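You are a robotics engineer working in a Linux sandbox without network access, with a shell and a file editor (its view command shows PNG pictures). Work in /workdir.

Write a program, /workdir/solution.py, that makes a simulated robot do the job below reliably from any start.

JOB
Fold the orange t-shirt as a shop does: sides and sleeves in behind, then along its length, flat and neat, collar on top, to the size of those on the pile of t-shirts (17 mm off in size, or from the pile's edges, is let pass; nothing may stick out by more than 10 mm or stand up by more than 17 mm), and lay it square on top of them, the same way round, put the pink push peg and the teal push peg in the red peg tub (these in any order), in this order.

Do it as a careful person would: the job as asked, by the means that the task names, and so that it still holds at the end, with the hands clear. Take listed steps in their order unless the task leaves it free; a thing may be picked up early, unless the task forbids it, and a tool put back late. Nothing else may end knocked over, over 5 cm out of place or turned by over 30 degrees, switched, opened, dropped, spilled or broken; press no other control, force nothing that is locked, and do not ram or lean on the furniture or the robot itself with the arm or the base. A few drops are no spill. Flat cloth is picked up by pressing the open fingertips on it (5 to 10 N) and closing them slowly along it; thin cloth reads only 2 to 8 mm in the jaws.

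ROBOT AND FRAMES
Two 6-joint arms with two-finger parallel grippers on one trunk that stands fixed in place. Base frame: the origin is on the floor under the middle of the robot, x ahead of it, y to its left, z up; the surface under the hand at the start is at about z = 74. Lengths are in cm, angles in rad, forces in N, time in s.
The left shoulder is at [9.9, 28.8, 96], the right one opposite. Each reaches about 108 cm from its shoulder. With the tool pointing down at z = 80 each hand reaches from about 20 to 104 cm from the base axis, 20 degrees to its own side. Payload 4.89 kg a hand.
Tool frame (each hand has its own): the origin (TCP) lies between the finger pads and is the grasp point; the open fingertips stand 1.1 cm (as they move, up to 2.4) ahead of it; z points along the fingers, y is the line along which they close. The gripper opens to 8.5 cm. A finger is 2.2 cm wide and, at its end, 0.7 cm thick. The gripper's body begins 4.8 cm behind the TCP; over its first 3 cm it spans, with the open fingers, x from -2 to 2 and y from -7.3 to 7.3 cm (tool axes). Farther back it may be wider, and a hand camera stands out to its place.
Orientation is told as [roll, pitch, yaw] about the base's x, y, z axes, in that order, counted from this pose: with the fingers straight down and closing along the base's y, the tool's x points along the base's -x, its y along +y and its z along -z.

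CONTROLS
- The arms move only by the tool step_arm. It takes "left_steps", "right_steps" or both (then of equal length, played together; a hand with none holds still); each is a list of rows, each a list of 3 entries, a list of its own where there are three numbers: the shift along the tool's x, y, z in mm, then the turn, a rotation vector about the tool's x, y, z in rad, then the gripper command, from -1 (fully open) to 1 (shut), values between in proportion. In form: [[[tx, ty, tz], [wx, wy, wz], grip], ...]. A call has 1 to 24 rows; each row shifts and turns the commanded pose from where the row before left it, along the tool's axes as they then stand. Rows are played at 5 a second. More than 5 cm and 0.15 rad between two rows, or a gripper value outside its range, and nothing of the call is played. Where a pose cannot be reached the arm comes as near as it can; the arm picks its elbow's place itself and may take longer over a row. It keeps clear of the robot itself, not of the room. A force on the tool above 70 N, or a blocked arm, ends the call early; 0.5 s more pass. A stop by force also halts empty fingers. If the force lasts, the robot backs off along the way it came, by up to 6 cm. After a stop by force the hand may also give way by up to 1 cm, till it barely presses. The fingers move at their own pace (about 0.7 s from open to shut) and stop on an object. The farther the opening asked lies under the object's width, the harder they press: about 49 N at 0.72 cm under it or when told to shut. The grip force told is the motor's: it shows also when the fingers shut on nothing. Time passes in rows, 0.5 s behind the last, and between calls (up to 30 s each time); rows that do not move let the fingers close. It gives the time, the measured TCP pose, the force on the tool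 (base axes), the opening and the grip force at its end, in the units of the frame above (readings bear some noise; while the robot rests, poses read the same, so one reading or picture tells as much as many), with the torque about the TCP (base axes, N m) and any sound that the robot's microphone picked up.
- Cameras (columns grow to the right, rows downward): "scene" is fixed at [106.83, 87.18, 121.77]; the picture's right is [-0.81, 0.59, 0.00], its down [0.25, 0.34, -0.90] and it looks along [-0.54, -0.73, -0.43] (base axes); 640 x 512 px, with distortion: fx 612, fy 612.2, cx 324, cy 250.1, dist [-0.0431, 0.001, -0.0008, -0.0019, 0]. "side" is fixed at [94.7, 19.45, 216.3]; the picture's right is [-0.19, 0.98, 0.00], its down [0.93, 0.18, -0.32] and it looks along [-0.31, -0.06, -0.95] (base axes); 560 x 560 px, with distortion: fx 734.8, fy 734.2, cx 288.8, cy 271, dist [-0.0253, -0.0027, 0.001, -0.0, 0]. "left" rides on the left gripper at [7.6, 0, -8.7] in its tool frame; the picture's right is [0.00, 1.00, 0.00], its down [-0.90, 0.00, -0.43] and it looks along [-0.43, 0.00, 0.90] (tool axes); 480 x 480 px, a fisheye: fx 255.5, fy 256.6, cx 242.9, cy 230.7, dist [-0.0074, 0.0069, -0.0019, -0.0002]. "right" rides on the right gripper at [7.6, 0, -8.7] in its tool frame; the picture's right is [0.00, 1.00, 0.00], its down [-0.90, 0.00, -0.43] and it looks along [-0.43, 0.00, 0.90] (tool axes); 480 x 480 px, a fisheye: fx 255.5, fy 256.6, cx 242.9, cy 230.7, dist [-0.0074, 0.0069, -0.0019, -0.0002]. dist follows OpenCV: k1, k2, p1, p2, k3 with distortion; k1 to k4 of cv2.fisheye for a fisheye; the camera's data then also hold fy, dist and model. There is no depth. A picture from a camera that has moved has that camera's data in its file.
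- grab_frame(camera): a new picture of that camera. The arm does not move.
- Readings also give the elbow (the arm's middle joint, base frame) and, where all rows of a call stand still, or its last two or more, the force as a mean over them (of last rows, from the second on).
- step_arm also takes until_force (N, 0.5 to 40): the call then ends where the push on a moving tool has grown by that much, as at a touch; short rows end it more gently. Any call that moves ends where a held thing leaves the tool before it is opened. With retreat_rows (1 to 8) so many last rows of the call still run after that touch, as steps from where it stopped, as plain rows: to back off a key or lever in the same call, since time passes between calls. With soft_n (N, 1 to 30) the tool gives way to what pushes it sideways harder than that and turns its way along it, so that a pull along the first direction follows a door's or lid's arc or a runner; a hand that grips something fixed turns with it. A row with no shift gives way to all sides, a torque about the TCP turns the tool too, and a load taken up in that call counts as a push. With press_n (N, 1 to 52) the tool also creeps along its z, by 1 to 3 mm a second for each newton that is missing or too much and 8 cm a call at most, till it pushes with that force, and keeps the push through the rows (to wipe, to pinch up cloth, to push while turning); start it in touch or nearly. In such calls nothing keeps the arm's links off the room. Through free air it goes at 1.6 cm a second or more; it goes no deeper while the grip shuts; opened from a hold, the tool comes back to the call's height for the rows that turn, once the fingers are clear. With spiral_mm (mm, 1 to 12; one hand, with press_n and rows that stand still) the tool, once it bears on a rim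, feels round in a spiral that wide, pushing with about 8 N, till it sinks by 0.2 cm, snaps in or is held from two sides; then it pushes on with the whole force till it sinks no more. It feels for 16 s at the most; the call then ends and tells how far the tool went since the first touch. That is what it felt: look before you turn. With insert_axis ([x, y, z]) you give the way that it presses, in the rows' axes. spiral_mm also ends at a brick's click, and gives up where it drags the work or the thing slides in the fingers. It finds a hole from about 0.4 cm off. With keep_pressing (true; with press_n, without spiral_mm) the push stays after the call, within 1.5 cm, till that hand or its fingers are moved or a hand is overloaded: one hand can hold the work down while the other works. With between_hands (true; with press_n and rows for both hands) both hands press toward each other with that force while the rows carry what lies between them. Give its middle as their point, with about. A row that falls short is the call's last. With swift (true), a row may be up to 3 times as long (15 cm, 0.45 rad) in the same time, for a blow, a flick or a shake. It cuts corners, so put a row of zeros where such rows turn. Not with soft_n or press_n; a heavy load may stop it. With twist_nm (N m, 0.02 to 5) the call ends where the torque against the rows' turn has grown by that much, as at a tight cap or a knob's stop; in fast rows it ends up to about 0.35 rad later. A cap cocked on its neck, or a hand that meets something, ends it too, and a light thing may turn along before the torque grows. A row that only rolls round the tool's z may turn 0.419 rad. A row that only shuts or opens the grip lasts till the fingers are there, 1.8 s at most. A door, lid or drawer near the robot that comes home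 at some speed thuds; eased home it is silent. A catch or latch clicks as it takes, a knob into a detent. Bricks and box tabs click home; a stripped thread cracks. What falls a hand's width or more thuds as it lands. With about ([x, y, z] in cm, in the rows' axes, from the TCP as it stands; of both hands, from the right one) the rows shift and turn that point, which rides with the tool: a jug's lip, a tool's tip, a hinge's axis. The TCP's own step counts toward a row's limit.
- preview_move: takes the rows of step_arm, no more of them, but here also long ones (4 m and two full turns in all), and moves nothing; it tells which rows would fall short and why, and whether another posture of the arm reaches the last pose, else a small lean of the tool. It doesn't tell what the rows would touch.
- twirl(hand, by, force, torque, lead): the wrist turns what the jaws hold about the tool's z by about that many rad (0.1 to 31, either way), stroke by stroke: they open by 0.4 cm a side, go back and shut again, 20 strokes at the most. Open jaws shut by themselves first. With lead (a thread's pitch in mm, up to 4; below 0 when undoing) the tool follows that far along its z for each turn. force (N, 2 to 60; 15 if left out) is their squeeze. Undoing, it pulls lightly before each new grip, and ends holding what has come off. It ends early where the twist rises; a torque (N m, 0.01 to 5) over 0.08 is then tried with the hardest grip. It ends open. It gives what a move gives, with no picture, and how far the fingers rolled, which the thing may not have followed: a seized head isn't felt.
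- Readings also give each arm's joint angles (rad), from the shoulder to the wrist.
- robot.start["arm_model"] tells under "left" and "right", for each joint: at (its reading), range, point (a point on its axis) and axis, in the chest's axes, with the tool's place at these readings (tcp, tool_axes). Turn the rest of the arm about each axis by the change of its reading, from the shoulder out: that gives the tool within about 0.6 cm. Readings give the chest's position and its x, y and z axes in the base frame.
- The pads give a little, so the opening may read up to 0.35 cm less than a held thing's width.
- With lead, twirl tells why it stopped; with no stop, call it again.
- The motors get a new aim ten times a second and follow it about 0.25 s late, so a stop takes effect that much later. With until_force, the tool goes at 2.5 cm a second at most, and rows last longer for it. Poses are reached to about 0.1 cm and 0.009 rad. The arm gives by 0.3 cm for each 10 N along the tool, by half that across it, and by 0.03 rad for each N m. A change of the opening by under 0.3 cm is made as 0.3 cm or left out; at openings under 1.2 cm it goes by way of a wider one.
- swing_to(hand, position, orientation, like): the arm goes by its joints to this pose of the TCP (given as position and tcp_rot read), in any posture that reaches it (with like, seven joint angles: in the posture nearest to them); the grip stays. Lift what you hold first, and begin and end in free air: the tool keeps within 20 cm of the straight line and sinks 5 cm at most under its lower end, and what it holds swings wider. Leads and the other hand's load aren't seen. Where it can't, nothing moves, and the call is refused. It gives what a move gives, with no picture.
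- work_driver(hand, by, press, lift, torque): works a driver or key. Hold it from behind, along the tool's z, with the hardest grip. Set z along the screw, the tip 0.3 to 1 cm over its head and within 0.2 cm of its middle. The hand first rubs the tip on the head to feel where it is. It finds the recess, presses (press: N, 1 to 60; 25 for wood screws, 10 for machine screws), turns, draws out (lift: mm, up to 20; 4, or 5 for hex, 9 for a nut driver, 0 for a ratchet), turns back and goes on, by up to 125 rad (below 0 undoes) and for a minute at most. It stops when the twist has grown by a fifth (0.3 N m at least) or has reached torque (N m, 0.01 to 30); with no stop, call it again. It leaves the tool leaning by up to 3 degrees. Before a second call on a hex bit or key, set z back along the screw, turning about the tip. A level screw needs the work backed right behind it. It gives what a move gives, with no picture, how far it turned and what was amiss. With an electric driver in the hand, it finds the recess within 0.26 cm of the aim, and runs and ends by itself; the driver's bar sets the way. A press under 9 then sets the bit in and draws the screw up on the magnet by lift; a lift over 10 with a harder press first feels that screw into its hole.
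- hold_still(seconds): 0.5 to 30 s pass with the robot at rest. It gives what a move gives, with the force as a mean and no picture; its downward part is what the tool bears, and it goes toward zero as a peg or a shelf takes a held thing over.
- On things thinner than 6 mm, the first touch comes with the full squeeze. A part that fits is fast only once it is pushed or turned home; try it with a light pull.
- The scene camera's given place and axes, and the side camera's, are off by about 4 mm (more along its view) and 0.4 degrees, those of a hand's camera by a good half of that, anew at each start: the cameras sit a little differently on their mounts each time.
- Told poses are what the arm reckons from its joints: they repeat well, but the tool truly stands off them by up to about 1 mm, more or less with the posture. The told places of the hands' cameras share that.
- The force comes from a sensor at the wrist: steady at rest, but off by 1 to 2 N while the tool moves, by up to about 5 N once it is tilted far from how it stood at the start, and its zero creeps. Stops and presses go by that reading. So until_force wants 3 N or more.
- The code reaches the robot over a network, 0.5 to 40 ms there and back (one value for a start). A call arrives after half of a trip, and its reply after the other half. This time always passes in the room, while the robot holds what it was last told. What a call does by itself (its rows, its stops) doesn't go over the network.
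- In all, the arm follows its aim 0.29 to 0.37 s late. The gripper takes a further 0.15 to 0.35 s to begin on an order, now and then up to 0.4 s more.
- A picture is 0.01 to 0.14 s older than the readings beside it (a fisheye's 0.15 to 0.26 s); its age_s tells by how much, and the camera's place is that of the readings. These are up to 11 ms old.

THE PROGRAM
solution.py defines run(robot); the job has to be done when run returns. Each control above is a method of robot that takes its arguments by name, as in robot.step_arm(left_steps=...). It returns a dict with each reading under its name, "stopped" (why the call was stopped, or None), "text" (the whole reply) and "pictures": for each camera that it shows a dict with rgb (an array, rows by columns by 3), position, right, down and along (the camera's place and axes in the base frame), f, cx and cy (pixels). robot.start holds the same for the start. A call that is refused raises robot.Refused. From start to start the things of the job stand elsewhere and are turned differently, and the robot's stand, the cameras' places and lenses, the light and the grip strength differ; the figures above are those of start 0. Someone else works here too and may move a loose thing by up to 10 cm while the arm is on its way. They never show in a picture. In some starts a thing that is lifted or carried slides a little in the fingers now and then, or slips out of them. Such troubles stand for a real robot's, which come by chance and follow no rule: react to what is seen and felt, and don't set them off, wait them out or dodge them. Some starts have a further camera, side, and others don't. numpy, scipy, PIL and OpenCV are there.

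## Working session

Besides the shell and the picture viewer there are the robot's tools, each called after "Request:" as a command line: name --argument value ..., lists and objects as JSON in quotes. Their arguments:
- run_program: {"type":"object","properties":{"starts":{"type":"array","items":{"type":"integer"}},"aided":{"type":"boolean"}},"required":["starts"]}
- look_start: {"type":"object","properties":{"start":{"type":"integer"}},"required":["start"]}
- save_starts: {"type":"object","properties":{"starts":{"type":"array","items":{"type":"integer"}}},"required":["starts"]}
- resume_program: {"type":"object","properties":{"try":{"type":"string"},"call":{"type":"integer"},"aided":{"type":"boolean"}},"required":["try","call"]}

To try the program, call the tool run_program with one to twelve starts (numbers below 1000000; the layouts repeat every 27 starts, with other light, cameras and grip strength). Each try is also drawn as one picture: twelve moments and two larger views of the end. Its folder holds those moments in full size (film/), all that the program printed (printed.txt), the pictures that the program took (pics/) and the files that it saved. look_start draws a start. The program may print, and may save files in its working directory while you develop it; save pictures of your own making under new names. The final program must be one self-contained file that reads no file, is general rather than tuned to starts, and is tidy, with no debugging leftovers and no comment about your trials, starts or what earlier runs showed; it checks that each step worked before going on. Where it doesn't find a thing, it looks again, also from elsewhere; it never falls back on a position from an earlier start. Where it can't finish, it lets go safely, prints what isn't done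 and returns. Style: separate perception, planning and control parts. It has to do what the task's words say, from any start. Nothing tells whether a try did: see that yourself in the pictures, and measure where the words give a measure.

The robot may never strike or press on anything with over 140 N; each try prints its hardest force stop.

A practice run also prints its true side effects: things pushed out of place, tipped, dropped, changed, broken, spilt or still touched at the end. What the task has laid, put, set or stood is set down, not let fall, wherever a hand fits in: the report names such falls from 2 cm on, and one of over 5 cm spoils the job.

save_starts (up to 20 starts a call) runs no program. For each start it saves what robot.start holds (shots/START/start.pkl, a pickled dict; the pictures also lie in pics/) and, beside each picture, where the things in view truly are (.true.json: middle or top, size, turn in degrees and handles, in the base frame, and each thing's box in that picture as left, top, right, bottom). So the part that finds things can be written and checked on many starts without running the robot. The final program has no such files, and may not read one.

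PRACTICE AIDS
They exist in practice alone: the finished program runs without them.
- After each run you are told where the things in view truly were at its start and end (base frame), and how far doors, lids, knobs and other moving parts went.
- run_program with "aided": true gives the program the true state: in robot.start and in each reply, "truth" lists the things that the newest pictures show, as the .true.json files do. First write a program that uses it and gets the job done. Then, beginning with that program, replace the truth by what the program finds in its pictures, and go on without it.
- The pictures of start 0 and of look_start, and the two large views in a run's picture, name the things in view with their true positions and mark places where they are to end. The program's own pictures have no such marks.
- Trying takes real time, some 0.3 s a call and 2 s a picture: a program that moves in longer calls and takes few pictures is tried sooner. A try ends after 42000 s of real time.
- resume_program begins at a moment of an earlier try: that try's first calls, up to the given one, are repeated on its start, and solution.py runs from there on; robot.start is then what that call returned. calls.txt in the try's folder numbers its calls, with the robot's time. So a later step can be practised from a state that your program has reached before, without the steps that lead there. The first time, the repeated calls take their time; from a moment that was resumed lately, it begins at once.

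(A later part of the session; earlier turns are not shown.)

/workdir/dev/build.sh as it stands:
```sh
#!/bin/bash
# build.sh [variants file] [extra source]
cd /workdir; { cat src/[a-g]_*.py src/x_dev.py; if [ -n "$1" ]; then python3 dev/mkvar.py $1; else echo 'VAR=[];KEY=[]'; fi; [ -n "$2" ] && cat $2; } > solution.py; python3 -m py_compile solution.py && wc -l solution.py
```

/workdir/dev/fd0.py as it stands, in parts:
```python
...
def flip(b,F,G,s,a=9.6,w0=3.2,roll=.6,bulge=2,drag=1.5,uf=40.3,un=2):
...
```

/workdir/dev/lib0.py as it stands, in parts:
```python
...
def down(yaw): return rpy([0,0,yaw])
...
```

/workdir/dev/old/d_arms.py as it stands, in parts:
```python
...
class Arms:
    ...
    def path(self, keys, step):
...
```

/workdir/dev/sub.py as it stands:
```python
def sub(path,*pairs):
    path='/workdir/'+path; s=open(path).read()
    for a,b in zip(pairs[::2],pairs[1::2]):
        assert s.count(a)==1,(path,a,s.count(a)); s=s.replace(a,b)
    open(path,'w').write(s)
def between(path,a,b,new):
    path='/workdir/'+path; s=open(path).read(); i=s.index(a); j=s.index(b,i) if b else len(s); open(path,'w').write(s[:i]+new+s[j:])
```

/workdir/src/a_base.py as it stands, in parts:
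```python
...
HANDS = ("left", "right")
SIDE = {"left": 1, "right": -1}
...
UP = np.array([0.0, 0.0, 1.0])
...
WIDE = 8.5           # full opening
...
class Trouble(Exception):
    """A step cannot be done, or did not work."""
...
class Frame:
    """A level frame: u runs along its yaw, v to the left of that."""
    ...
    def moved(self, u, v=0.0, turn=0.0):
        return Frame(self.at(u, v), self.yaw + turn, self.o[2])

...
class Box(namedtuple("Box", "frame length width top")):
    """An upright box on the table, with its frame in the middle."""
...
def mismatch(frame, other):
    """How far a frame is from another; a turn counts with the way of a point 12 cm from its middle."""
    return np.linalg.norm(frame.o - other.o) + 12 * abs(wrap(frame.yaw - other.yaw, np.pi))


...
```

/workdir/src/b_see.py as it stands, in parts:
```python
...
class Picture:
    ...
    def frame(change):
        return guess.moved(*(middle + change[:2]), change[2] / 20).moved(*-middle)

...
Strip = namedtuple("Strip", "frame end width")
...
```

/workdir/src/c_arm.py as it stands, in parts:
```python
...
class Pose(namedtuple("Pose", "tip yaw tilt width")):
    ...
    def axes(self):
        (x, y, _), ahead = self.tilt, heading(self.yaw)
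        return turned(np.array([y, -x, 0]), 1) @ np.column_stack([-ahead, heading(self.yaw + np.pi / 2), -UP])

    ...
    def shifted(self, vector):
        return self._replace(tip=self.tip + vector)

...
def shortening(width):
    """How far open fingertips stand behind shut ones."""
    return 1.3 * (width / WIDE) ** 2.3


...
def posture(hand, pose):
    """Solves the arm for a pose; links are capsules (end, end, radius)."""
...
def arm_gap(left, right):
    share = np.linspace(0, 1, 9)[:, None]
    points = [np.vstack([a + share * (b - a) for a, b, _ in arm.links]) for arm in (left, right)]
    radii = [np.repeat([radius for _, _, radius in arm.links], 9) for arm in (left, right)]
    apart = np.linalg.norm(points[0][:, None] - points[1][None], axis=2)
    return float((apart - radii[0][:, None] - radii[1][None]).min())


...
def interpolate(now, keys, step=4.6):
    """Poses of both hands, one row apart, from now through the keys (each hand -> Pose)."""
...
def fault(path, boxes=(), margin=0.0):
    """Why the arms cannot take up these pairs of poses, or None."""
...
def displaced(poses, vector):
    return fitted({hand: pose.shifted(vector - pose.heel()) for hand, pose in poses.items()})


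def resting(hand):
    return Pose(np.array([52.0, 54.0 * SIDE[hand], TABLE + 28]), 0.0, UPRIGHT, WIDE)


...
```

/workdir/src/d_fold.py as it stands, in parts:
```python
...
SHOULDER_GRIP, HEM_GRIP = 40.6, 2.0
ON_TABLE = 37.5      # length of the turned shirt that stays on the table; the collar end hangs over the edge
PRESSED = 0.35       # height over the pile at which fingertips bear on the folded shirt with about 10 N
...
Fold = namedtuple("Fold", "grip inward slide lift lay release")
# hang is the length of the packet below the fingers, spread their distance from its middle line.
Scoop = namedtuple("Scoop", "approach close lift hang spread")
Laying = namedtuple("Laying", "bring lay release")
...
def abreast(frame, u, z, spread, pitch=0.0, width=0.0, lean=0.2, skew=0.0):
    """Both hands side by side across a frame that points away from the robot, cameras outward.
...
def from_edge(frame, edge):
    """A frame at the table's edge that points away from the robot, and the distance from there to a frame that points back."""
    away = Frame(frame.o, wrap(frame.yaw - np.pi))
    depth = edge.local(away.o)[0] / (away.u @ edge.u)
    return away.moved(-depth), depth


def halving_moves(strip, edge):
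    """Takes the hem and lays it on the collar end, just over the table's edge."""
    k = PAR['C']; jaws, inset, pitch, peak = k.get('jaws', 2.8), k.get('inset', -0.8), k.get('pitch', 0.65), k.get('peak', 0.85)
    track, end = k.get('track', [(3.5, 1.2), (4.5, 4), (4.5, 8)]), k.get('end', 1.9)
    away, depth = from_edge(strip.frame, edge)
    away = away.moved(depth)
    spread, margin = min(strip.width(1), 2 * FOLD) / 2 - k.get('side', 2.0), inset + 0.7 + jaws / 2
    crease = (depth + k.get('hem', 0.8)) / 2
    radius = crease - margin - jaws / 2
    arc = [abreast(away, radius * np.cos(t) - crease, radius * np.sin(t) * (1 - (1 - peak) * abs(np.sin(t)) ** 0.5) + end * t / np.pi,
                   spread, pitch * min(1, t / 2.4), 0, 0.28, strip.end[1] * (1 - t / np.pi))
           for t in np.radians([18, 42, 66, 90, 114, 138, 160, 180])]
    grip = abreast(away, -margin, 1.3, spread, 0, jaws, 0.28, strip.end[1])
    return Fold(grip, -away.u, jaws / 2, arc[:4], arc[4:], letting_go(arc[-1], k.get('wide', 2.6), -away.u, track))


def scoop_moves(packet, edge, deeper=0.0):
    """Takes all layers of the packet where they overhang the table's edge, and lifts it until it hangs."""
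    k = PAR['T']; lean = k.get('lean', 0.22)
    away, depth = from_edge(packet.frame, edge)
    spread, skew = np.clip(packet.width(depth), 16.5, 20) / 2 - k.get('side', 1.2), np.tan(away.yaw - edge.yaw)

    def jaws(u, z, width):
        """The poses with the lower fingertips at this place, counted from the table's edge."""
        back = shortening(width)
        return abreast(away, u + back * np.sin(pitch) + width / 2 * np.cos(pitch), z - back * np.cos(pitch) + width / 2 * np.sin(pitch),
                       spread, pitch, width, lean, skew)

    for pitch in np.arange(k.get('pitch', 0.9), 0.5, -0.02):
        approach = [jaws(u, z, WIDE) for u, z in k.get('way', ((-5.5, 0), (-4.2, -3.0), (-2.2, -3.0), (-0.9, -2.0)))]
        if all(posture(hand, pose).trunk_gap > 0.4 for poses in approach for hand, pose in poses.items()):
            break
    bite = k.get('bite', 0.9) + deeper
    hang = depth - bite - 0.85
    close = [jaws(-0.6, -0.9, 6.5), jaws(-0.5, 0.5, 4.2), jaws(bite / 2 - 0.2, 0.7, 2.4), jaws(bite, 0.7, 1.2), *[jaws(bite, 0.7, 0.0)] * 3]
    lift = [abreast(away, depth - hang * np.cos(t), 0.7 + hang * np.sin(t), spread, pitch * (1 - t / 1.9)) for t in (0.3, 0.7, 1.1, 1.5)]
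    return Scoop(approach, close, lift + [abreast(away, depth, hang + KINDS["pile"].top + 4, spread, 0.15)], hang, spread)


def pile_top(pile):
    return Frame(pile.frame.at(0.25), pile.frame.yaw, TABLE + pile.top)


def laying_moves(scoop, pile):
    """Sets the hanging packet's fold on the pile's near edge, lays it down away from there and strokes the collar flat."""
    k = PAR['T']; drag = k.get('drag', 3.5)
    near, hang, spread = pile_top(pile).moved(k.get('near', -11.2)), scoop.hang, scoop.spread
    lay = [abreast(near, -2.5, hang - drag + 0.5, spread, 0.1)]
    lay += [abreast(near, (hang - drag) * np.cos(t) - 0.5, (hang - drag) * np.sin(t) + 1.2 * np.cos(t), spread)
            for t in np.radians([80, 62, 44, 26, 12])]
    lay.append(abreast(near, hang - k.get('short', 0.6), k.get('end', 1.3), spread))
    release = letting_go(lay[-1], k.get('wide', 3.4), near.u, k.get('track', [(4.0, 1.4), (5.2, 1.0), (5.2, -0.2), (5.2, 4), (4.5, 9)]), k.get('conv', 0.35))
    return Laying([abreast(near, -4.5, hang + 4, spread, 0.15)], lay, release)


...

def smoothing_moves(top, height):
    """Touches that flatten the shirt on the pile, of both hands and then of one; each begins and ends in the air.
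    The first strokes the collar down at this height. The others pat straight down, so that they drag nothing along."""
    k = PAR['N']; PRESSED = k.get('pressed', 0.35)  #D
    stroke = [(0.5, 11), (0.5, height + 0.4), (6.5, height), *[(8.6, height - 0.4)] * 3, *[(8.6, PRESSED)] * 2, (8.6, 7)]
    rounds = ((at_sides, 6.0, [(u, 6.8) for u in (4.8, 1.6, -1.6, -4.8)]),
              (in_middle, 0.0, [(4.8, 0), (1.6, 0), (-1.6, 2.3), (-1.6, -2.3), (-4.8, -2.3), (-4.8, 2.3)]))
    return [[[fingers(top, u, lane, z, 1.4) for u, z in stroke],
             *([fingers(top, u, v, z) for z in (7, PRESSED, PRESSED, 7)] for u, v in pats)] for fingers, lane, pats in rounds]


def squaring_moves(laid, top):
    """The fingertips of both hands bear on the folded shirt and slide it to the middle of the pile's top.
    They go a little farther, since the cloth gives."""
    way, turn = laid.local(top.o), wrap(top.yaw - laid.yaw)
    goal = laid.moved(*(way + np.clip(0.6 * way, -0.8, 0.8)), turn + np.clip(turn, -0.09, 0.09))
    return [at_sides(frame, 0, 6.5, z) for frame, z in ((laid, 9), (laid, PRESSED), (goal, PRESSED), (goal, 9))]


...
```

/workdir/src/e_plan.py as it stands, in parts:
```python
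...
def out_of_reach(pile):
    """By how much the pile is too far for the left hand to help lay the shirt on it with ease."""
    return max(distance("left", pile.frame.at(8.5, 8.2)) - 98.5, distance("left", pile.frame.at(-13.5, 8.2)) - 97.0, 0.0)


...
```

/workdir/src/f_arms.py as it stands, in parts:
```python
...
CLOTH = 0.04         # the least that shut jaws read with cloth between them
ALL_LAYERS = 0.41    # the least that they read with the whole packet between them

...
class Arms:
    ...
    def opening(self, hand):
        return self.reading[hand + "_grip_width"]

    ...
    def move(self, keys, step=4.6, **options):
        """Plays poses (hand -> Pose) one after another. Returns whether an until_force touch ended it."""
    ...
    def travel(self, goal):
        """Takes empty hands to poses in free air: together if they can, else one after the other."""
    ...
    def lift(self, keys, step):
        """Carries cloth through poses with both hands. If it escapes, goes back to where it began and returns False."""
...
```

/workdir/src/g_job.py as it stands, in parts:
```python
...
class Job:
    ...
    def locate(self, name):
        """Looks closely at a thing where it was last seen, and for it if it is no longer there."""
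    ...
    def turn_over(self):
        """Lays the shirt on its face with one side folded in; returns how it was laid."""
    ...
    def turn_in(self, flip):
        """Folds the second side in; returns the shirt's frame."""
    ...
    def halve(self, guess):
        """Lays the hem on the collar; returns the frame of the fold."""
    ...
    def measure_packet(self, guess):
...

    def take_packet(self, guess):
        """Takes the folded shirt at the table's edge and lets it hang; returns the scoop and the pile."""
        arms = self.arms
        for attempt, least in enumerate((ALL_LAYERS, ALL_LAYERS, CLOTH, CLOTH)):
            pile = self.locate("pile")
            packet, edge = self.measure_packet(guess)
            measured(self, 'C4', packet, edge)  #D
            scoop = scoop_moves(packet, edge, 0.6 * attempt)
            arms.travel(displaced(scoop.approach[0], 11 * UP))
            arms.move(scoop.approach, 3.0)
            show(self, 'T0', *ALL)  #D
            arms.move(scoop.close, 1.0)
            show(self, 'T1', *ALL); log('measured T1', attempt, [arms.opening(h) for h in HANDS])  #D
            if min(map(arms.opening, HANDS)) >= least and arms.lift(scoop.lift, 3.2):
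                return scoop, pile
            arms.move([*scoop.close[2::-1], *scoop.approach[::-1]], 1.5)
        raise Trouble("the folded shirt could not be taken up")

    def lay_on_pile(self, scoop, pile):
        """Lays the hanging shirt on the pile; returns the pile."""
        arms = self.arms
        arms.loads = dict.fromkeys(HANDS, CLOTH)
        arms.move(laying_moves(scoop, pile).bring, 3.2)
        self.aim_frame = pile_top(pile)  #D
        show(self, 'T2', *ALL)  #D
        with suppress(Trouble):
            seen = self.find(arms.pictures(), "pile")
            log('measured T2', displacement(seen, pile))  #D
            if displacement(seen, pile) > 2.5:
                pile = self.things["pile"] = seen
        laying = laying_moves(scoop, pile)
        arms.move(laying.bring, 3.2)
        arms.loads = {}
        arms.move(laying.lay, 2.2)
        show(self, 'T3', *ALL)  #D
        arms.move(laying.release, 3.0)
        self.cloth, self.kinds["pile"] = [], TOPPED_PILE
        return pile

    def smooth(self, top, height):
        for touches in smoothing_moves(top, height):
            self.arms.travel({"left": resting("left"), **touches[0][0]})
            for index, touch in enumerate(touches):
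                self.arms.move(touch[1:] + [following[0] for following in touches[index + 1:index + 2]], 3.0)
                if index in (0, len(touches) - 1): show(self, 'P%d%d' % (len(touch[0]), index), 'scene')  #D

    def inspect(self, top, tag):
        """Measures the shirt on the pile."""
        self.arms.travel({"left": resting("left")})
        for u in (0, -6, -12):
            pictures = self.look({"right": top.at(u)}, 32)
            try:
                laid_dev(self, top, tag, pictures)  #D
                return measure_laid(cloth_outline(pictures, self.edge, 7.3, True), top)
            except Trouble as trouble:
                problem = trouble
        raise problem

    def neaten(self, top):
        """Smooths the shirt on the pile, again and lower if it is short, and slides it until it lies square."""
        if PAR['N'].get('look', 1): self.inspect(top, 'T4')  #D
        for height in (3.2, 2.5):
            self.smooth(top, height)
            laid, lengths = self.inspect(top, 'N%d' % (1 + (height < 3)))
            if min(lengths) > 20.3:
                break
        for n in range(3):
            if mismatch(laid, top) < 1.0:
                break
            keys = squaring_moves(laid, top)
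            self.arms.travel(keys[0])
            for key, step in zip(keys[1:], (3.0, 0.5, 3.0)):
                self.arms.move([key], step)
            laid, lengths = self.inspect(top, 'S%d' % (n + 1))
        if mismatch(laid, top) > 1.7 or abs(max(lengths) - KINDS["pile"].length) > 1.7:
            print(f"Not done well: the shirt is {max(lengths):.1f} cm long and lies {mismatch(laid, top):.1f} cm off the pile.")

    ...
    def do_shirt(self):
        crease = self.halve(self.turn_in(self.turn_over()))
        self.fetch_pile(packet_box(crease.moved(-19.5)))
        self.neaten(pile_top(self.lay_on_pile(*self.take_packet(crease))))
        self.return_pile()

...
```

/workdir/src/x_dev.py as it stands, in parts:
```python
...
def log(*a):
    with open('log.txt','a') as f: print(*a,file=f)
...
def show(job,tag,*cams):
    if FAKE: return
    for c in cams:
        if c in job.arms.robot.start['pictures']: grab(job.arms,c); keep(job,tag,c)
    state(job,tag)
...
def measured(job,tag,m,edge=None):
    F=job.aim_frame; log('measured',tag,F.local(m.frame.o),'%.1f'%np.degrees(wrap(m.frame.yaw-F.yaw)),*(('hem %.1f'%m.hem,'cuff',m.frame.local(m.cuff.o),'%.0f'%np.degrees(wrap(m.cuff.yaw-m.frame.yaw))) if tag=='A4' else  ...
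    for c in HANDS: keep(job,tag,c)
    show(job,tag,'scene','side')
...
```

View /workdir/view/a.jpg

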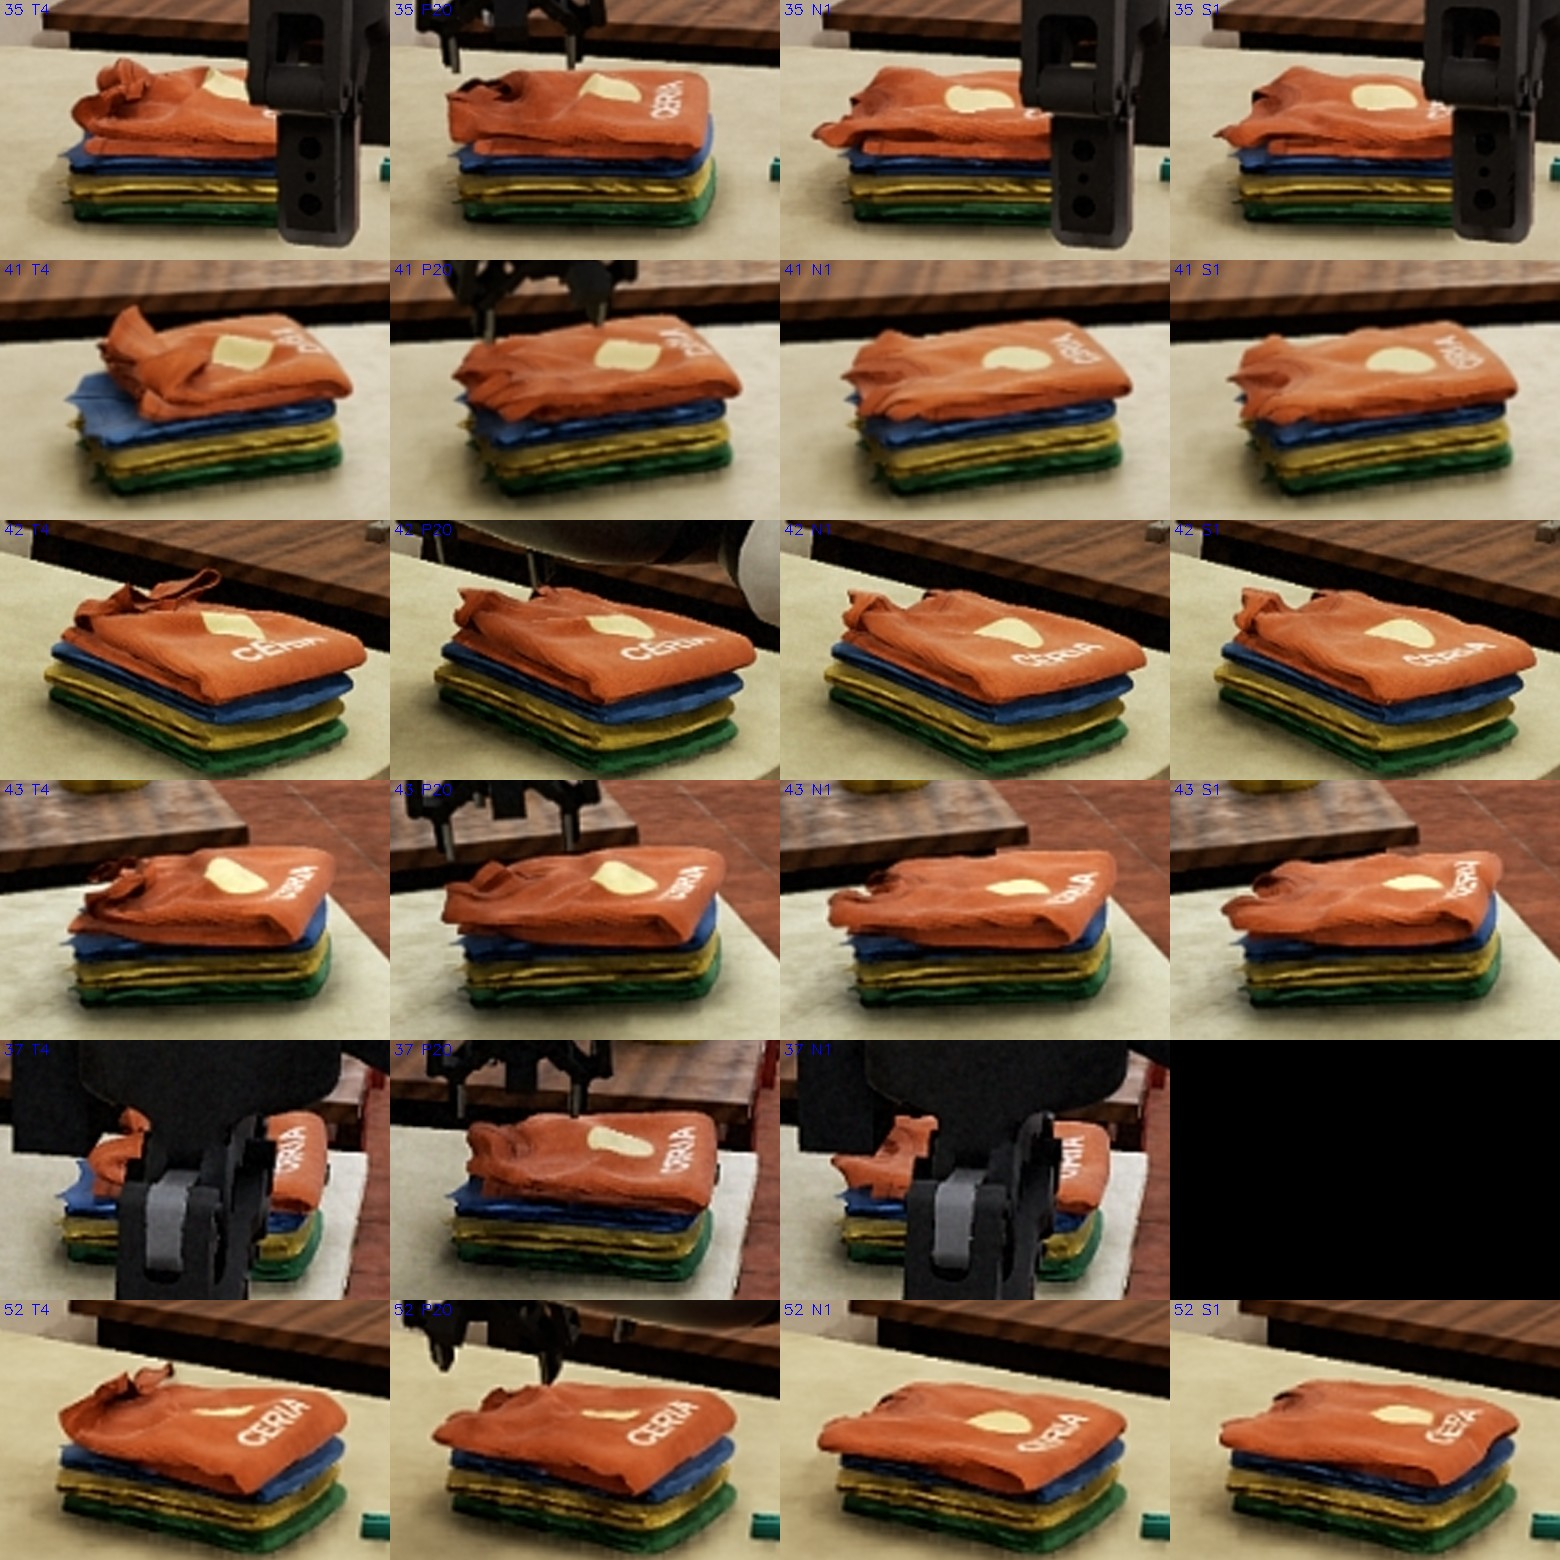

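```bash
cd /workdir; PYTHONPATH=dev python3 - <<'E'
from sub import *
sub('src/d_fold.py','ON_TABLE = 37.5 ','ON_TABLE = 37.8 ',
'''# hang is the length of the packet below the fingers, spread their distance from its middle line.
Scoop = namedtuple("Scoop", "approach close lift hang spread")''','''# hang is the length of the packet below the fingers, which hold it at offset ± spread from its middle line.
Scoop = namedtuple("Scoop", "approach close lift hang offset spread")''',
'def scoop_moves(packet, edge, deeper=0.0):\n    """Takes all layers of the packet where they overhang the table\'s edge, and lifts it until it hangs."""',
'def scoop_moves(packet, edge, lanes, bite):\n    """Takes all layers of the packet where they overhang the table\'s edge, and lifts it until it hangs.\n    Each hand comes along its lane (hand -> distance from the middle line) and reaches over the edge by bite."""',
'''    away, depth = from_edge(packet.frame, edge)
    spread, skew = np.clip(packet.width(depth), 16.5, 20) / 2 - k.get('side', 1.2), np.tan(away.yaw - edge.yaw)
''','''    offset, spread = (lanes["left"] - lanes["right"]) / 2, (lanes["left"] + lanes["right"]) / 2
    away, depth = from_edge(packet.frame.moved(0, -offset), edge)
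    skew, hang = np.tan(away.yaw - edge.yaw), depth - bite - 0.85
''',
"    bite = k.get('bite', 0.9) + deeper\n    hang = depth - bite - 0.85\n","",
"spread, 0.15)], hang, spread)","spread, 0.15)], hang, offset, spread)",
"pile_top(pile).moved(k.get('near', -11.2)), scoop.hang","pile_top(pile).moved(k.get('near', -11.2), scoop.offset), scoop.hang",
"k.get('hem', 0.8)","k.get('hem', 0.7)")
between('src/d_fold.py','def smoothing_moves(','def squaring_moves(','''def stroke(top, fingers, v, height):
    """Strokes a collar that stands up over to its side, at this height, and presses it down."""
    track = [(0.5, 11), (0.5, height + 0.4), (6.5, height), *[(8.6, height - 0.4)] * 3, *[(8.6, PRESSED)] * 2, (8.6, 7)]
    return [fingers(top, u, v, z, 1.4) for u, z in track]


def spreading(top, fingers, v):
    """One fingertip holds the shirt down while the jaws open, so that the other one draws the collar out flat."""
    k = PAR['N']; z, rear = k.get('z', 1.0), k.get('rear', 4.0)
    track = [(3.0, 7), (3.0, z), (3.0, z), *((width, z) for width in np.linspace(3.6, WIDE, 9)), (WIDE, z), (WIDE, z), (WIDE, 7)]
    return [fingers(top, rear + width / 2, v, z, width) for width, z in track]


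def pat(top, fingers, u, v):
    """Presses straight down, so that nothing is dragged along."""
    return [fingers(top, u, v, z) for z in (7, PRESSED, PRESSED, 7)]


def smoothing_moves(top, height):
    """Touches that flatten the shirt on the pile, of both hands and then of one; each begins and ends in the air."""
    middle = (4.8, 0), (1.6, 0), (-1.6, 2.3), (-1.6, -2.3), (-4.8, -2.3), (-4.8, 2.3)
    return [[stroke(top, at_sides, 6.0, height), *(pat(top, at_sides, u, 6.8) for u in (4.8, 1.6, -1.6, -4.8))],
            [stroke(top, in_middle, 0, height), *(pat(top, in_middle, u, v) for u, v in middle)]]


''')
between('src/g_job.py','    def take_packet(','    def lay_on_pile(','''    def take_packet(self, guess, side):
        """Takes the folded shirt at the table's edge and lets it hang; returns the scoop and the pile.
        The hands keep toward the side that was folded first. One that gets too few layers tries farther in."""
        arms, lanes = self.arms, {hand: PAR['T'].get('lane', 7.1) + 0.35 * side * SIDE[hand] for hand in HANDS}
        for attempt, least in enumerate(ALL_LAYERS):
            pile = self.locate("pile")
            packet, edge = self.measure_packet(guess)
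            measured(self, 'C4', packet, edge)  #D
            scoop = scoop_moves(packet, edge, lanes, 0.95 + 0.3 * attempt)
            arms.travel(displaced(scoop.approach[0], 11 * UP))
            arms.move(scoop.approach, 3.0)
            show(self, 'T0', *ALL)  #D
            arms.move(scoop.close, 1.0)
            show(self, 'T1', *ALL); log('measured T1', attempt, [arms.opening(h) for h in HANDS])  #D
            thin = [hand for hand in HANDS if arms.opening(hand) < least]
            if not thin and arms.lift(scoop.lift, 3.2):
                return scoop, pile
            arms.move([*scoop.close[2::-1], *scoop.approach[::-1]], 1.5)
            lanes.update({hand: max(lanes[hand] - 0.8, 5.8) for hand in thin})
        raise Trouble("the folded shirt could not be taken up")

''')
between('src/g_job.py','    def smooth(','    def inspect(','''    def smooth(self, rounds):
        """Plays rounds of touches. Each call ends above the next touch, so that the hands come to it straight down."""
        for touches in rounds:
            self.arms.travel({"left": resting("left"), **touches[0][0]})
            for index, touch in enumerate(touches):
                self.arms.move(touch[1:] + [following[0] for following in touches[index + 1:index + 2]], 3.0)

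''')
sub('src/g_job.py','self.smooth(top, height)','self.smooth(smoothing_moves(top, height))',
'''        for n in range(3):
            if mismatch(laid, top) < 1.0:''','''        self.smooth([[spreading(laid, at_sides, 6.3)]]); laid, lengths = self.inspect(top, 'N3')  #D
        for n in range(3):
            if mismatch(laid, top) < 1.0:''',
'''            laid, lengths = self.inspect(top, 'S%d' % (n + 1))
''','''            laid, lengths = self.inspect(top, 'S%d' % (n + 1))
            self.smooth([[spreading(laid, at_sides, 6.3)]]); laid, lengths = self.inspect(top, 'U%d' % (n + 1))  #D
''',
'''        crease = self.halve(self.turn_in(self.turn_over()))
''','''        flip = self.turn_over()
        crease = self.halve(self.turn_in(flip))
''','self.take_packet(crease)','self.take_packet(crease, flip.side)')
sub('src/f_arms.py','ALL_LAYERS = 0.41    # the least that they read with the whole packet between them','ALL_LAYERS = (0.6, 0.5, 0.41, CLOTH)     # the least accepted with the folded shirt between them, try by try')
E
dev/build.sh; cat > /tmp/t.py <<'E'
import sys; sys.path.insert(0,'/workdir'); import solution as m, numpy as np
for e in (40.8,45.8,50.8,55.8):
  for y in (-12,0,12):
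    o=[]
    for lane in (8.1,7.1,6.5,5.8):
        edge=m.Frame((e,0),0); p=m.Strip(m.Frame((e+18.4,y),np.pi),None,None)
        try:
            s=m.scoop_moves(p,edge,{'left':lane,'right':lane},.95); path=m.interpolate(m.displaced(s.approach[0],11*m.UP),[*s.approach,*s.close,*s.lift])
            g=min(m.arm_gap(*[m.posture(h,q[h]) for h in m.HANDS]) for q in path); t=min(m.posture(h,q[h]).trunk_gap for q in path for h in m.HANDS)
            c=s.close[-1]; o.append('gap %.1f tr %.1f L%s R%s'%(g,t,np.round(c['left'].tilt[:2],2),np.round(c['right'].tilt[:2],2)))
        except m.Trouble as x: o.append(str(x))
    print(e,y,' | '.join(o))
E
python3 /tmp/t.py
```

```text
1511 solution.py
40.8 -12 gap 5.0 tr 0.5 L[ 0.67 -0.24] R[0.67 0.24] | gap 5.0 tr 0.4 L[ 0.65 -0.24] R[0.64 0.36] | gap 4.9 tr 0.8 L[ 0.61 -0.47] R[0.63 0.24] | gap 5.1 tr 0.6 L[ 0.58 -0.59] R[0.61 0.23]
40.8 0 gap 5.0 tr 0.8 L[ 0.67 -0.24] R[0.67 0.24] | gap 5.0 tr 0.5 L[ 0.65 -0.24] R[0.64 0.36] | gap 4.9 tr 0.5 L[ 0.59 -0.47] R[0.61 0.23] | gap 5.1 tr 0.5 L[ 0.57 -0.23] R[0.55 0.59]
40.8 12 gap 5.0 tr 0.5 L[ 0.67 -0.24] R[0.67 0.24] | gap 5.0 tr 0.4 L[ 0.64 -0.36] R[0.65 0.24] | gap 4.9 tr 0.7 L[ 0.59 -0.47] R[0.61 0.23] | gap 5.1 tr 0.5 L[ 0.57 -0.59] R[0.59 0.23]
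45.8 -12 gap 5.0 tr 0.6 L[ 0.75 -0.24] R[0.75 0.24] | gap 5.0 tr 0.5 L[ 0.75 -0.24] R[0.74 0.36] | gap 4.9 tr 1.2 L[ 0.71 -0.48] R[0.73 0.24] | gap 5.0 tr 1.1 L[ 0.7  -0.54] R[0.72 0.3 ]
45.8 0 gap 5.0 tr 0.8 L[ 0.77 -0.24] R[0.77 0.24] | gap 5.0 tr 0.7 L[ 0.76 -0.36] R[0.77 0.24] | gap 4.9 tr 0.7 L[ 0.77 -0.24] R[0.74 0.48] | gap 5.0 tr 0.8 L[ 0.74 -0.48] R[0.76 0.36]
45.8 12 gap 5.0 tr 0.6 L[ 0.75 -0.24] R[0.75 0.24] | gap 5.0 tr 0.5 L[ 0.74 -0.36] R[0.75 0.24] | gap 4.9 tr 0.8 L[ 0.71 -0.48] R[0.73 0.24] | gap 5.0 tr 0.7 L[ 0.7  -0.54] R[0.72 0.3 ]
50.8 -12 gap 5.0 tr 1.9 L[ 0.88 -0.25] R[0.88 0.25] | gap 3.5 tr 2.0 L[ 0.88 -0.25] R[0.88 0.25] | gap 2.3 tr 2.0 L[ 0.88 -0.25] R[0.88 0.25] | gap 0.9 tr 2.0 L[ 0.88 -0.25] R[0.88 0.25]
50.8 0 gap 5.0 tr 2.6 L[ 0.88 -0.25] R[0.88 0.25] | gap 3.5 tr 2.6 L[ 0.88 -0.25] R[0.88 0.25] | gap 2.3 tr 2.7 L[ 0.88 -0.25] R[0.88 0.25] | gap 0.9 tr 2.7 L[ 0.88 -0.25] R[0.88 0.25]
50.8 12 gap 5.0 tr 1.9 L[ 0.88 -0.25] R[0.88 0.25] | gap 3.5 tr 2.0 L[ 0.88 -0.25] R[0.88 0.25] | gap 2.3 tr 2.0 L[ 0.88 -0.25] R[0.88 0.25] | gap 0.9 tr 2.0 L[ 0.88 -0.25] R[0.88 0.25]
55.8 -12 gap 5.0 tr 6.4 L[ 0.88 -0.25] R[0.88 0.25] | gap 3.5 tr 6.4 L[ 0.88 -0.25] R[0.88 0.25] | gap 2.3 tr 6.4 L[ 0.88 -0.25] R[0.88 0.25] | gap 0.9 tr 6.5 L[ 0.88 -0.25] R[0.88 0.25]
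55.8 0 gap 5.0 tr 6.9 L[ 0.88 -0.25] R[0.88 0.25] | gap 3.5 tr 7.0 L[ 0.88 -0.25] R[0.88 0.25] | gap 2.3 tr 7.0 L[ 0.88 -0.25] R[0.88 0.25] | gap 0.9 tr 7.0 L[ 0.88 -0.25] R[0.88 0.25]
55.8 12 gap 5.0 tr 6.4 L[ 0.88 -0.25] R[0.88 0.25] | gap 3.5 tr 6.4 L[ 0.88 -0.25] R[0.88 0.25] | gap 2.3 tr 6.4 L[ 0.88 -0.25] R[0.88 0.25] | gap 0.9 tr 6.5 L[ 0.88 -0.25] R[0.88 0.25]
```

```bash
cd /workdir; PYTHONPATH=dev python3 - <<'E'
from sub import *
sub('src/d_fold.py',"""        back = shortening(width)
        return abreast(away, u + back * np.sin(pitch) + width / 2 * np.cos(pitch), z - back * np.cos(pitch) + width / 2 * np.sin(pitch),
                       spread, pitch, width, lean, skew)
""","""        return {hand: pose.shifted(pose.axes() @ (0, np.sign(pose.axes()[2, 1]) * width / 2, shortening(width)))
                for hand, pose in abreast(away, u, z, spread, pitch, width, lean, skew).items()}
""","    k = PAR['T']; lean = k.get('lean', 0.22)\n","    k = PAR['T']\n",
"    skew, hang = np.tan(away.yaw - edge.yaw), depth - bite - 0.85\n","    skew, hang, lean = np.tan(away.yaw - edge.yaw), depth - bite - 0.85, 0.29 + 0.065 * (7.1 - spread)\n",
"spread, pitch * (1 - t / 1.9)) for t","spread, pitch * (1 - t / 1.9), 0, lean) for t",
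"KINDS[\"pile\"].top + 4, spread, 0.15)]","KINDS[\"pile\"].top + 4, spread, 0.15, 0, lean)]")
E
dev/build.sh; python3 /tmp/t.py; cat > /tmp/t2.py <<'E'
import sys; sys.path.insert(0,'/workdir'); import solution as m, numpy as np
for c,yaw in (((77,-26),.1),((70,-40),-.2),((66,-45),.3),((80,-20),-.5),((62,-30),0),((72,-30),.5)):
    pile=m.Box(m.Frame(c,yaw),22.9,18.9,6.2); o=['%.1f'%m.out_of_reach(pile)]
    for lane in (8.1,7.1,6.3):
        s=m.Scoop(0,0,0,16.6,0,lane); l=m.laying_moves(s,pile); path=m.interpolate(l.bring[0],l.lay+l.release)
        g=min(m.arm_gap(*[m.posture(h,q[h]) for h in m.HANDS]) for q in path); c=l.lay[-1]; F=pile.frame
        o.append('gap %.1f L%s R%s'%(g,np.round([c['left'].tilt@F.u,c['left'].tilt@F.v],2),np.round([c['right'].tilt@F.u,c['right'].tilt@F.v],2)))
    print(' | '.join(o))
E
python3 /tmp/t2.py
```

```text
1510 solution.py
40.8 -12 gap 5.1 tr 0.5 L[ 0.67 -0.24] R[0.67 0.24] | gap 4.6 tr 0.7 L[ 0.64 -0.31] R[0.64 0.31] | gap 4.4 tr 0.5 L[ 0.63 -0.35] R[0.63 0.35] | gap 4.2 tr 0.8 L[ 0.61 -0.4 ] R[0.61 0.4 ]
40.8 0 gap 5.1 tr 0.8 L[ 0.67 -0.24] R[0.67 0.24] | gap 4.6 tr 0.4 L[ 0.66 -0.31] R[0.66 0.31] | gap 4.4 tr 0.7 L[ 0.63 -0.35] R[0.63 0.35] | gap 4.2 tr 0.4 L[ 0.63 -0.4 ] R[0.63 0.4 ]
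40.8 12 gap 5.1 tr 0.5 L[ 0.67 -0.24] R[0.67 0.24] | gap 4.6 tr 0.7 L[ 0.64 -0.31] R[0.64 0.31] | gap 4.4 tr 0.5 L[ 0.63 -0.35] R[0.63 0.35] | gap 4.2 tr 0.8 L[ 0.61 -0.4 ] R[0.61 0.4 ]
45.8 -12 gap 5.1 tr 0.6 L[ 0.75 -0.25] R[0.75 0.25] | gap 4.6 tr 0.7 L[ 0.74 -0.32] R[0.74 0.32] | gap 4.4 tr 0.7 L[ 0.73 -0.36] R[0.73 0.36] | gap 4.2 tr 0.7 L[ 0.72 -0.41] R[0.72 0.41]
45.8 0 gap 5.1 tr 0.8 L[ 0.77 -0.25] R[0.77 0.25] | gap 4.6 tr 0.4 L[ 0.78 -0.32] R[0.78 0.32] | gap 4.4 tr 0.5 L[ 0.77 -0.37] R[0.77 0.37] | gap 4.2 tr 0.6 L[ 0.76 -0.42] R[0.76 0.42]
45.8 12 gap 5.1 tr 0.6 L[ 0.75 -0.25] R[0.75 0.25] | gap 4.6 tr 0.7 L[ 0.74 -0.32] R[0.74 0.32] | gap 4.4 tr 0.7 L[ 0.73 -0.36] R[0.73 0.36] | gap 4.2 tr 0.7 L[ 0.72 -0.41] R[0.72 0.41]
50.8 -12 gap 5.1 tr 1.9 L[ 0.88 -0.26] R[0.88 0.26] | gap 4.6 tr 2.2 L[ 0.87 -0.33] R[0.87 0.33] | gap 4.4 tr 2.3 L[ 0.86 -0.38] R[0.86 0.38] | gap 4.2 tr 2.4 L[ 0.85 -0.43] R[0.85 0.43]
50.8 0 gap 5.1 tr 2.6 L[ 0.88 -0.26] R[0.88 0.26] | gap 4.6 tr 2.8 L[ 0.87 -0.33] R[0.87 0.33] | gap 4.4 tr 2.9 L[ 0.86 -0.38] R[0.86 0.38] | gap 4.2 tr 3.1 L[ 0.85 -0.43] R[0.85 0.43]
50.8 12 gap 5.1 tr 1.9 L[ 0.88 -0.26] R[0.88 0.26] | gap 4.6 tr 2.2 L[ 0.87 -0.33] R[0.87 0.33] | gap 4.4 tr 2.3 L[ 0.86 -0.38] R[0.86 0.38] | gap 4.2 tr 2.4 L[ 0.85 -0.43] R[0.85 0.43]
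55.8 -12 gap 5.1 tr 6.4 L[ 0.88 -0.26] R[0.88 0.26] | gap 4.6 tr 6.6 L[ 0.87 -0.33] R[0.87 0.33] | gap 4.4 tr 6.8 L[ 0.86 -0.38] R[0.86 0.38] | gap 4.2 tr 7.0 L[ 0.85 -0.43] R[0.85 0.43]
55.8 0 gap 5.1 tr 6.9 L[ 0.88 -0.26] R[0.88 0.26] | gap 4.6 tr 7.2 L[ 0.87 -0.33] R[0.87 0.33] | gap 4.4 tr 7.4 L[ 0.86 -0.38] R[0.86 0.38] | gap 4.2 tr 7.7 L[ 0.85 -0.43] R[0.85 0.43]
55.8 12 gap 5.1 tr 6.4 L[ 0.88 -0.26] R[0.88 0.26] | gap 4.6 tr 6.6 L[ 0.87 -0.33] R[0.87 0.33] | gap 4.4 tr 6.8 L[ 0.86 -0.38] R[0.86 0.38] | gap 4.2 tr 7.0 L[ 0.85 -0.43] R[0.85 0.43]
0.0 | gap 5.0 L[ 0.07 -0.27] R[-0.   0.2] | gap 5.0 L[ 0.09 -0.35] R[-0.   0.2] | gap 5.0 L[ 0.11 -0.49] R[-0.   0.2]Traceback (most recent call last):
  File "/tmp/t2.py", line 5, in <module>
    s=m.Scoop(0,0,0,16.6,0,lane); l=m.laying_moves(s,pile); path=m.interpolate(l.bring[0],l.lay+l.release)
                                    ~~~~~~~~~~~~~~^^^^^^^^
  File "/workdir/solution.py", line 691, in laying_moves
    release = letting_go(lay[-1], k.get('wide', 3.4), near.u, k.get('track', [(4.0, 1.4), (5.2, 1.0), (5.2, -0.2), (5.2, 4), (4.5, 9)]), k.get('conv', 0.35))
  File "/workdir/solution.py", line 560, in letting_go
    return [fitted({hand: pose.opened(width).shifted(along * ways[hand] + height * UP - pose.heel()) for hand, pose in poses.items()})
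            ~~~~~~^^^^^^^^^^^^^^^^^^^^^^^^^^^^^^^^^^^^^^^^^^^^^^^^^^^^^^^^^^^^^^^^^^^^^^^^^^^^^^^^^^^^^^^^^^^^^^^^^^^^^^^^^^^^^^^^^^^^
  File "/workdir/solution.py", line 496, in fitted
    poses = {hand: reachable(hand, pose, level) for hand, pose in poses.items()}
                   ~~~~~~~~~^^^^^^^^^^^^^^^^^^^
  File "/workdir/solution.py", line 491, in reachable
    raise Trouble(f"the {hand} hand cannot reach {np.round(pose.tip).tolist()}")
solution.Trouble: the left hand cannot reach [81.0, -36.0, 82.0]
```

```bash
cd /workdir; cat > /tmp/t2.py <<'E'
import sys; sys.path.insert(0,'/workdir'); import solution as m, numpy as np, collections
rng=np.random.default_rng(0); C=collections.Counter(); n=0
while n<60:
    c=rng.uniform((55,-50),(90,-10)); pile=m.Box(m.Frame(c,rng.uniform(-.65,.65)),22.9,18.9,6.2)
    if not 1.5<m.out_of_reach(pile)<=2.5: continue
    n+=1; top=m.pile_top(pile); o=[]
    def lay(lane,off):
        l=m.laying_moves(m.Scoop(0,0,0,16.8,off,lane),pile); return [l.bring+l.lay+l.release]
    for name,f in dict(lay81=lambda:lay(8.1,0),lay71=lambda:lay(7.1,-.35),lay63=lambda:lay(6.3,-.5),sm=lambda:sum(m.smoothing_moves(top,3.2)[:1],[]),sp=lambda:[m.spreading(top.moved(.5,-.5),m.at_sides,6.3)],sq=lambda:[m.squaring_moves(top.moved(1,-1,.08),top)]).items():
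        try:
            for keys in f():
                e=m.fault(m.interpolate(keys[0],keys[1:]),margin=-1)
                if e: raise m.Trouble(e)
            t=max(np.linalg.norm(k['left'].tilt) for k in keys); C[name,round(t,1)]+=1
        except m.Trouble as x: C[name,9]+=1; o.append(name+str(x)[-20:])
    if o: print(c.round(),round(pile.frame.yaw,2),round(m.out_of_reach(pile),1),o)
print(sorted(C.items()))
E
python3 /tmp/t2.py; grep -h "^located pile" runs/021_*/log.txt | wc -l
```

```text
[(('lay63', np.float64(0.6)), 3), (('lay63', np.float64(0.7)), 49), (('lay63', np.float64(0.8)), 3), (('lay63', np.float64(0.9)), 5), (('lay71', np.float64(0.6)), 28), (('lay71', np.float64(0.7)), 28), (('lay71', np.float64(0.8)), 4), (('lay81', np.float64(0.5)), 3), (('lay81', np.float64(0.6)), 57), (('sm', np.float64(0.2)), 15), (('sm', np.float64(0.4)), 45), (('sp', np.float64(0.5)), 9), (('sp', np.float64(0.6)), 30), (('sp', np.float64(0.7)), 9), (('sp', np.float64(0.8)), 11), (('sp', np.float64(0.9)), 1), (('sq', np.float64(0.4)), 7), (('sq', np.float64(0.5)), 49), (('sq', np.float64(0.6)), 2), (('sq', np.float64(0.7)), 2)]
64
```

```bash
cd /workdir; sed -i 's/at_sides/both_hands/g; s/in_middle/right_hand/g' src/d_fold.py src/g_job.py; PYTHONPATH=dev python3 - <<'E'
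from sub import *
sub('src/d_fold.py','def spreading(top, fingers, v):','def spreading(top, v):','return [fingers(top, rear + width / 2','return [right_hand(top, rear + width / 2')
s=open('src/g_job.py').read().replace('[[spreading(laid, both_hands, 6.3)]]','[[spreading(laid, v) for v in (6.3, -6.3)]]'); open('src/g_job.py','w').write(s)
E
echo "[(73,{'N':{'z':.7}}),(77,{'N':{'z':1.1}}),(113,{'N':{'z':.7}}),(40,{'N':{'z':1.1}}),(47,{'N':{'z':.7}}),(51,{'N':{'z':1.1}}),(56,{'N':{'z':.7}}),(60,{'N':{'z':1.1}}),(61,{'N':{'z':.7}}),(69,{'N':{'z':.7}}),(68,{'N':{'z':1.1}}),(62,{'N':{'z':1.1}})]" > dev/v22.txt
dev/build.sh; (for g in "0 1 2 3 4 5 6 7 8 9 10 11 12 13" "14 15 16 17 18 19 20 21 22 23 24 25 26"; do python3 dev/fake3.py $g & done; wait) 2>&1 | sort -n | cut -c1-150
```

```text
1510 solution.py
0 t110 calls 48 pics 24 stage 4 pile 0.0 pegs [[16.6, -8.5], [69.9, 26.4]] [] 6s
Stopped because the pile is not seen. Not done: folding the shirt onto the pile; putting the pink peg in the tub; putting the teal peg in the tub.
Stopped because the pile is not seen. Not done: folding the shirt onto the pile; putting the pink peg in the tub; putting the teal peg in the tub.
Stopped because the pile is not seen. Not done: folding the shirt onto the pile; putting the pink peg in the tub; putting the teal peg in the tub.
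Stopped because the pile is not seen. Not done: folding the shirt onto the pile; putting the pink peg in the tub; putting the teal peg in the tub.
Stopped because the pile is not seen. Not done: folding the shirt onto the pile; putting the pink peg in the tub; putting the teal peg in the tub.
Stopped because the pile is not seen. Not done: folding the shirt onto the pile; putting the pink peg in the tub; putting the teal peg in the tub.
Stopped because the pile is not seen. Not done: folding the shirt onto the pile; putting the pink peg in the tub; putting the teal peg in the tub.
Stopped because the pile is not seen. Not done: folding the shirt onto the pile; putting the pink peg in the tub; putting the teal peg in the tub.
Stopped because the pile is not seen. Not done: folding the shirt onto the pile; putting the pink peg in the tub; putting the teal peg in the tub.
Stopped because the pile is not seen. Not done: folding the shirt onto the pile; putting the pink peg in the tub; putting the teal peg in the tub.
Stopped because the pile is not seen. Not done: folding the shirt onto the pile; putting the pink peg in the tub; putting the teal peg in the tub.
Stopped because the pile is not seen. Not done: folding the shirt onto the pile; putting the pink peg in the tub; putting the teal peg in the tub.
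Stopped because the pile is not seen. Not done: folding the shirt onto the pile; putting the pink peg in the tub; putting the teal peg in the tub.
Stopped because the pile is not seen. Not done: folding the shirt onto the pile; putting the pink peg in the tub; putting the teal peg in the tub.
Stopped because the pile is not seen. Not done: folding the shirt onto the pile; putting the pink peg in the tub; putting the teal peg in the tub.
Stopped because the pile is not seen. Not done: folding the shirt onto the pile; putting the pink peg in the tub; putting the teal peg in the tub.
Stopped because the pile is not seen. Not done: folding the shirt onto the pile; putting the pink peg in the tub; putting the teal peg in the tub.
Stopped because the pile is not seen. Not done: folding the shirt onto the pile; putting the pink peg in the tub; putting the teal peg in the tub.
Stopped because the pile is not seen. Not done: folding the shirt onto the pile; putting the pink peg in the tub; putting the teal peg in the tub.
Stopped because the pile is not seen. Not done: folding the shirt onto the pile; putting the pink peg in the tub; putting the teal peg in the tub.
Stopped because the pile is not seen. Not done: folding the shirt onto the pile; putting the pink peg in the tub; putting the teal peg in the tub.
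Stopped because the pile is not seen. Not done: folding the shirt onto the pile; putting the pink peg in the tub; putting the teal peg in the tub.
Stopped because the pile is not seen. Not done: folding the shirt onto the pile; putting the pink peg in the tub; putting the teal peg in the tub.
Stopped because the pile is not seen. Not done: folding the shirt onto the pile; putting the pink peg in the tub; putting the teal peg in the tub.
Stopped because the pile is not seen. Not done: folding the shirt onto the pile; putting the pink peg in the tub; putting the teal peg in the tub.
Stopped because the pile is not seen. Not done: folding the shirt onto the pile; putting the pink peg in the tub; putting the teal peg in the tub.
Stopped because the pile is not seen. Not done: folding the shirt onto the pile; putting the pink peg in the tub; putting the teal peg in the tub.
1 t137 calls 58 pics 37 stage 4 pile 18.8 pegs [[2.8, -14.2], [78.4, 6.2]] [] 8s
2 t154 calls 69 pics 41 stage 4 pile 19.2 pegs [[12.1, -17.6], [46.1, 7.2]] [] 8s
3 t150 calls 67 pics 40 stage 4 pile 10.9 pegs [[10.1, -15.3], [93.2, -8.4]] [] 8s
4 t138 calls 59 pics 37 stage 4 pile 27.8 pegs [[19.5, 4.5], [73.8, 22.8]] [] 11s
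5 t110 calls 48 pics 24 stage 4 pile 0.0 pegs [[-1.1, -22.7], [61.3, 1.9]] [] 6s
6 t135 calls 58 pics 37 stage 4 pile 8.8 pegs [[1.2, -24.0], [87.0, 4.0]] [] 7s
7 t135 calls 58 pics 37 stage 4 pile 8.8 pegs [[-14.3, -10.5], [57.4, 10.4]] [] 7s
8 t161 calls 71 pics 42 stage 4 pile 19.8 pegs [[6.7, -14.9], [75.1, -14.9]] [] 8s
9 t169 calls 77 pics 43 stage 4 pile 15.7 pegs [[-2.2, -15.5], [37.4, 6.4]] [] 9s
10 t151 calls 67 pics 40 stage 4 pile 11.0 pegs [[-6.4, -14.8], [94.5, -46.4]] [] 10s
11 t164 calls 72 pics 43 stage 4 pile 19.4 pegs [[-20.5, 2.9], [29.0, 0.1]] [] 11s
12 t150 calls 67 pics 40 stage 4 pile 7.7 pegs [[-21.0, -3.7], [62.6, 20.0]] [] 7s
13 t154 calls 68 pics 40 stage 4 pile 6.7 pegs [[19.2, -5.0], [45.8, 10.0]] [] 8s
14 t166 calls 77 pics 43 stage 4 pile 14.6 pegs [[-9.6, -16.4], [48.0, -5.3]] [] 8s
15 t150 calls 68 pics 40 stage 4 pile 8.7 pegs [[15.3, -16.3], [69.2, -21.5]] ['pile high'] 7s
16 t150 calls 67 pics 40 stage 4 pile 12.8 pegs [[-1.2, -19.5], [89.7, 30.7]] [] 7s
17 t152 calls 67 pics 40 stage 4 pile 6.1 pegs [[-5.1, -11.2], [101.0, -3.5]] [] 7s
18 t150 calls 67 pics 40 stage 4 pile 9.7 pegs [[18.9, -7.8], [47.8, 56.2]] [] 7s
19 t134 calls 58 pics 39 stage 4 pile 10.3 pegs [[4.5, -15.7], [77.1, 30.9]] [] 7s
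20 t130 calls 57 pics 27 stage 4 pile 0.0 pegs [[4.4, -23.5], [96.0, 9.9]] [] 5s
21 t162 calls 77 pics 43 stage 4 pile 13.8 pegs [[8.9, -15.2], [48.1, -7.9]] [] 8s
22 t152 calls 67 pics 40 stage 4 pile 10.4 pegs [[-1.1, -22.3], [65.9, -58.7]] [] 10s
23 t148 calls 67 pics 40 stage 4 pile 5.8 pegs [[-8.7, -17.1], [64.6, -69.8]] [] 7s
24 t140 calls 59 pics 37 stage 4 pile 29.2 pegs [[13.9, -9.5], [86.1, -21.1]] [] 9s
25 t150 calls 68 pics 40 stage 4 pile 7.5 pegs [[-17.8, 5.6], [41.2, -11.5]] [] 7s
26 t152 calls 67 pics 40 stage 4 pile 14.8 pegs [[0.8, -22.8], [46.8, -21.5]] [] 8s
```

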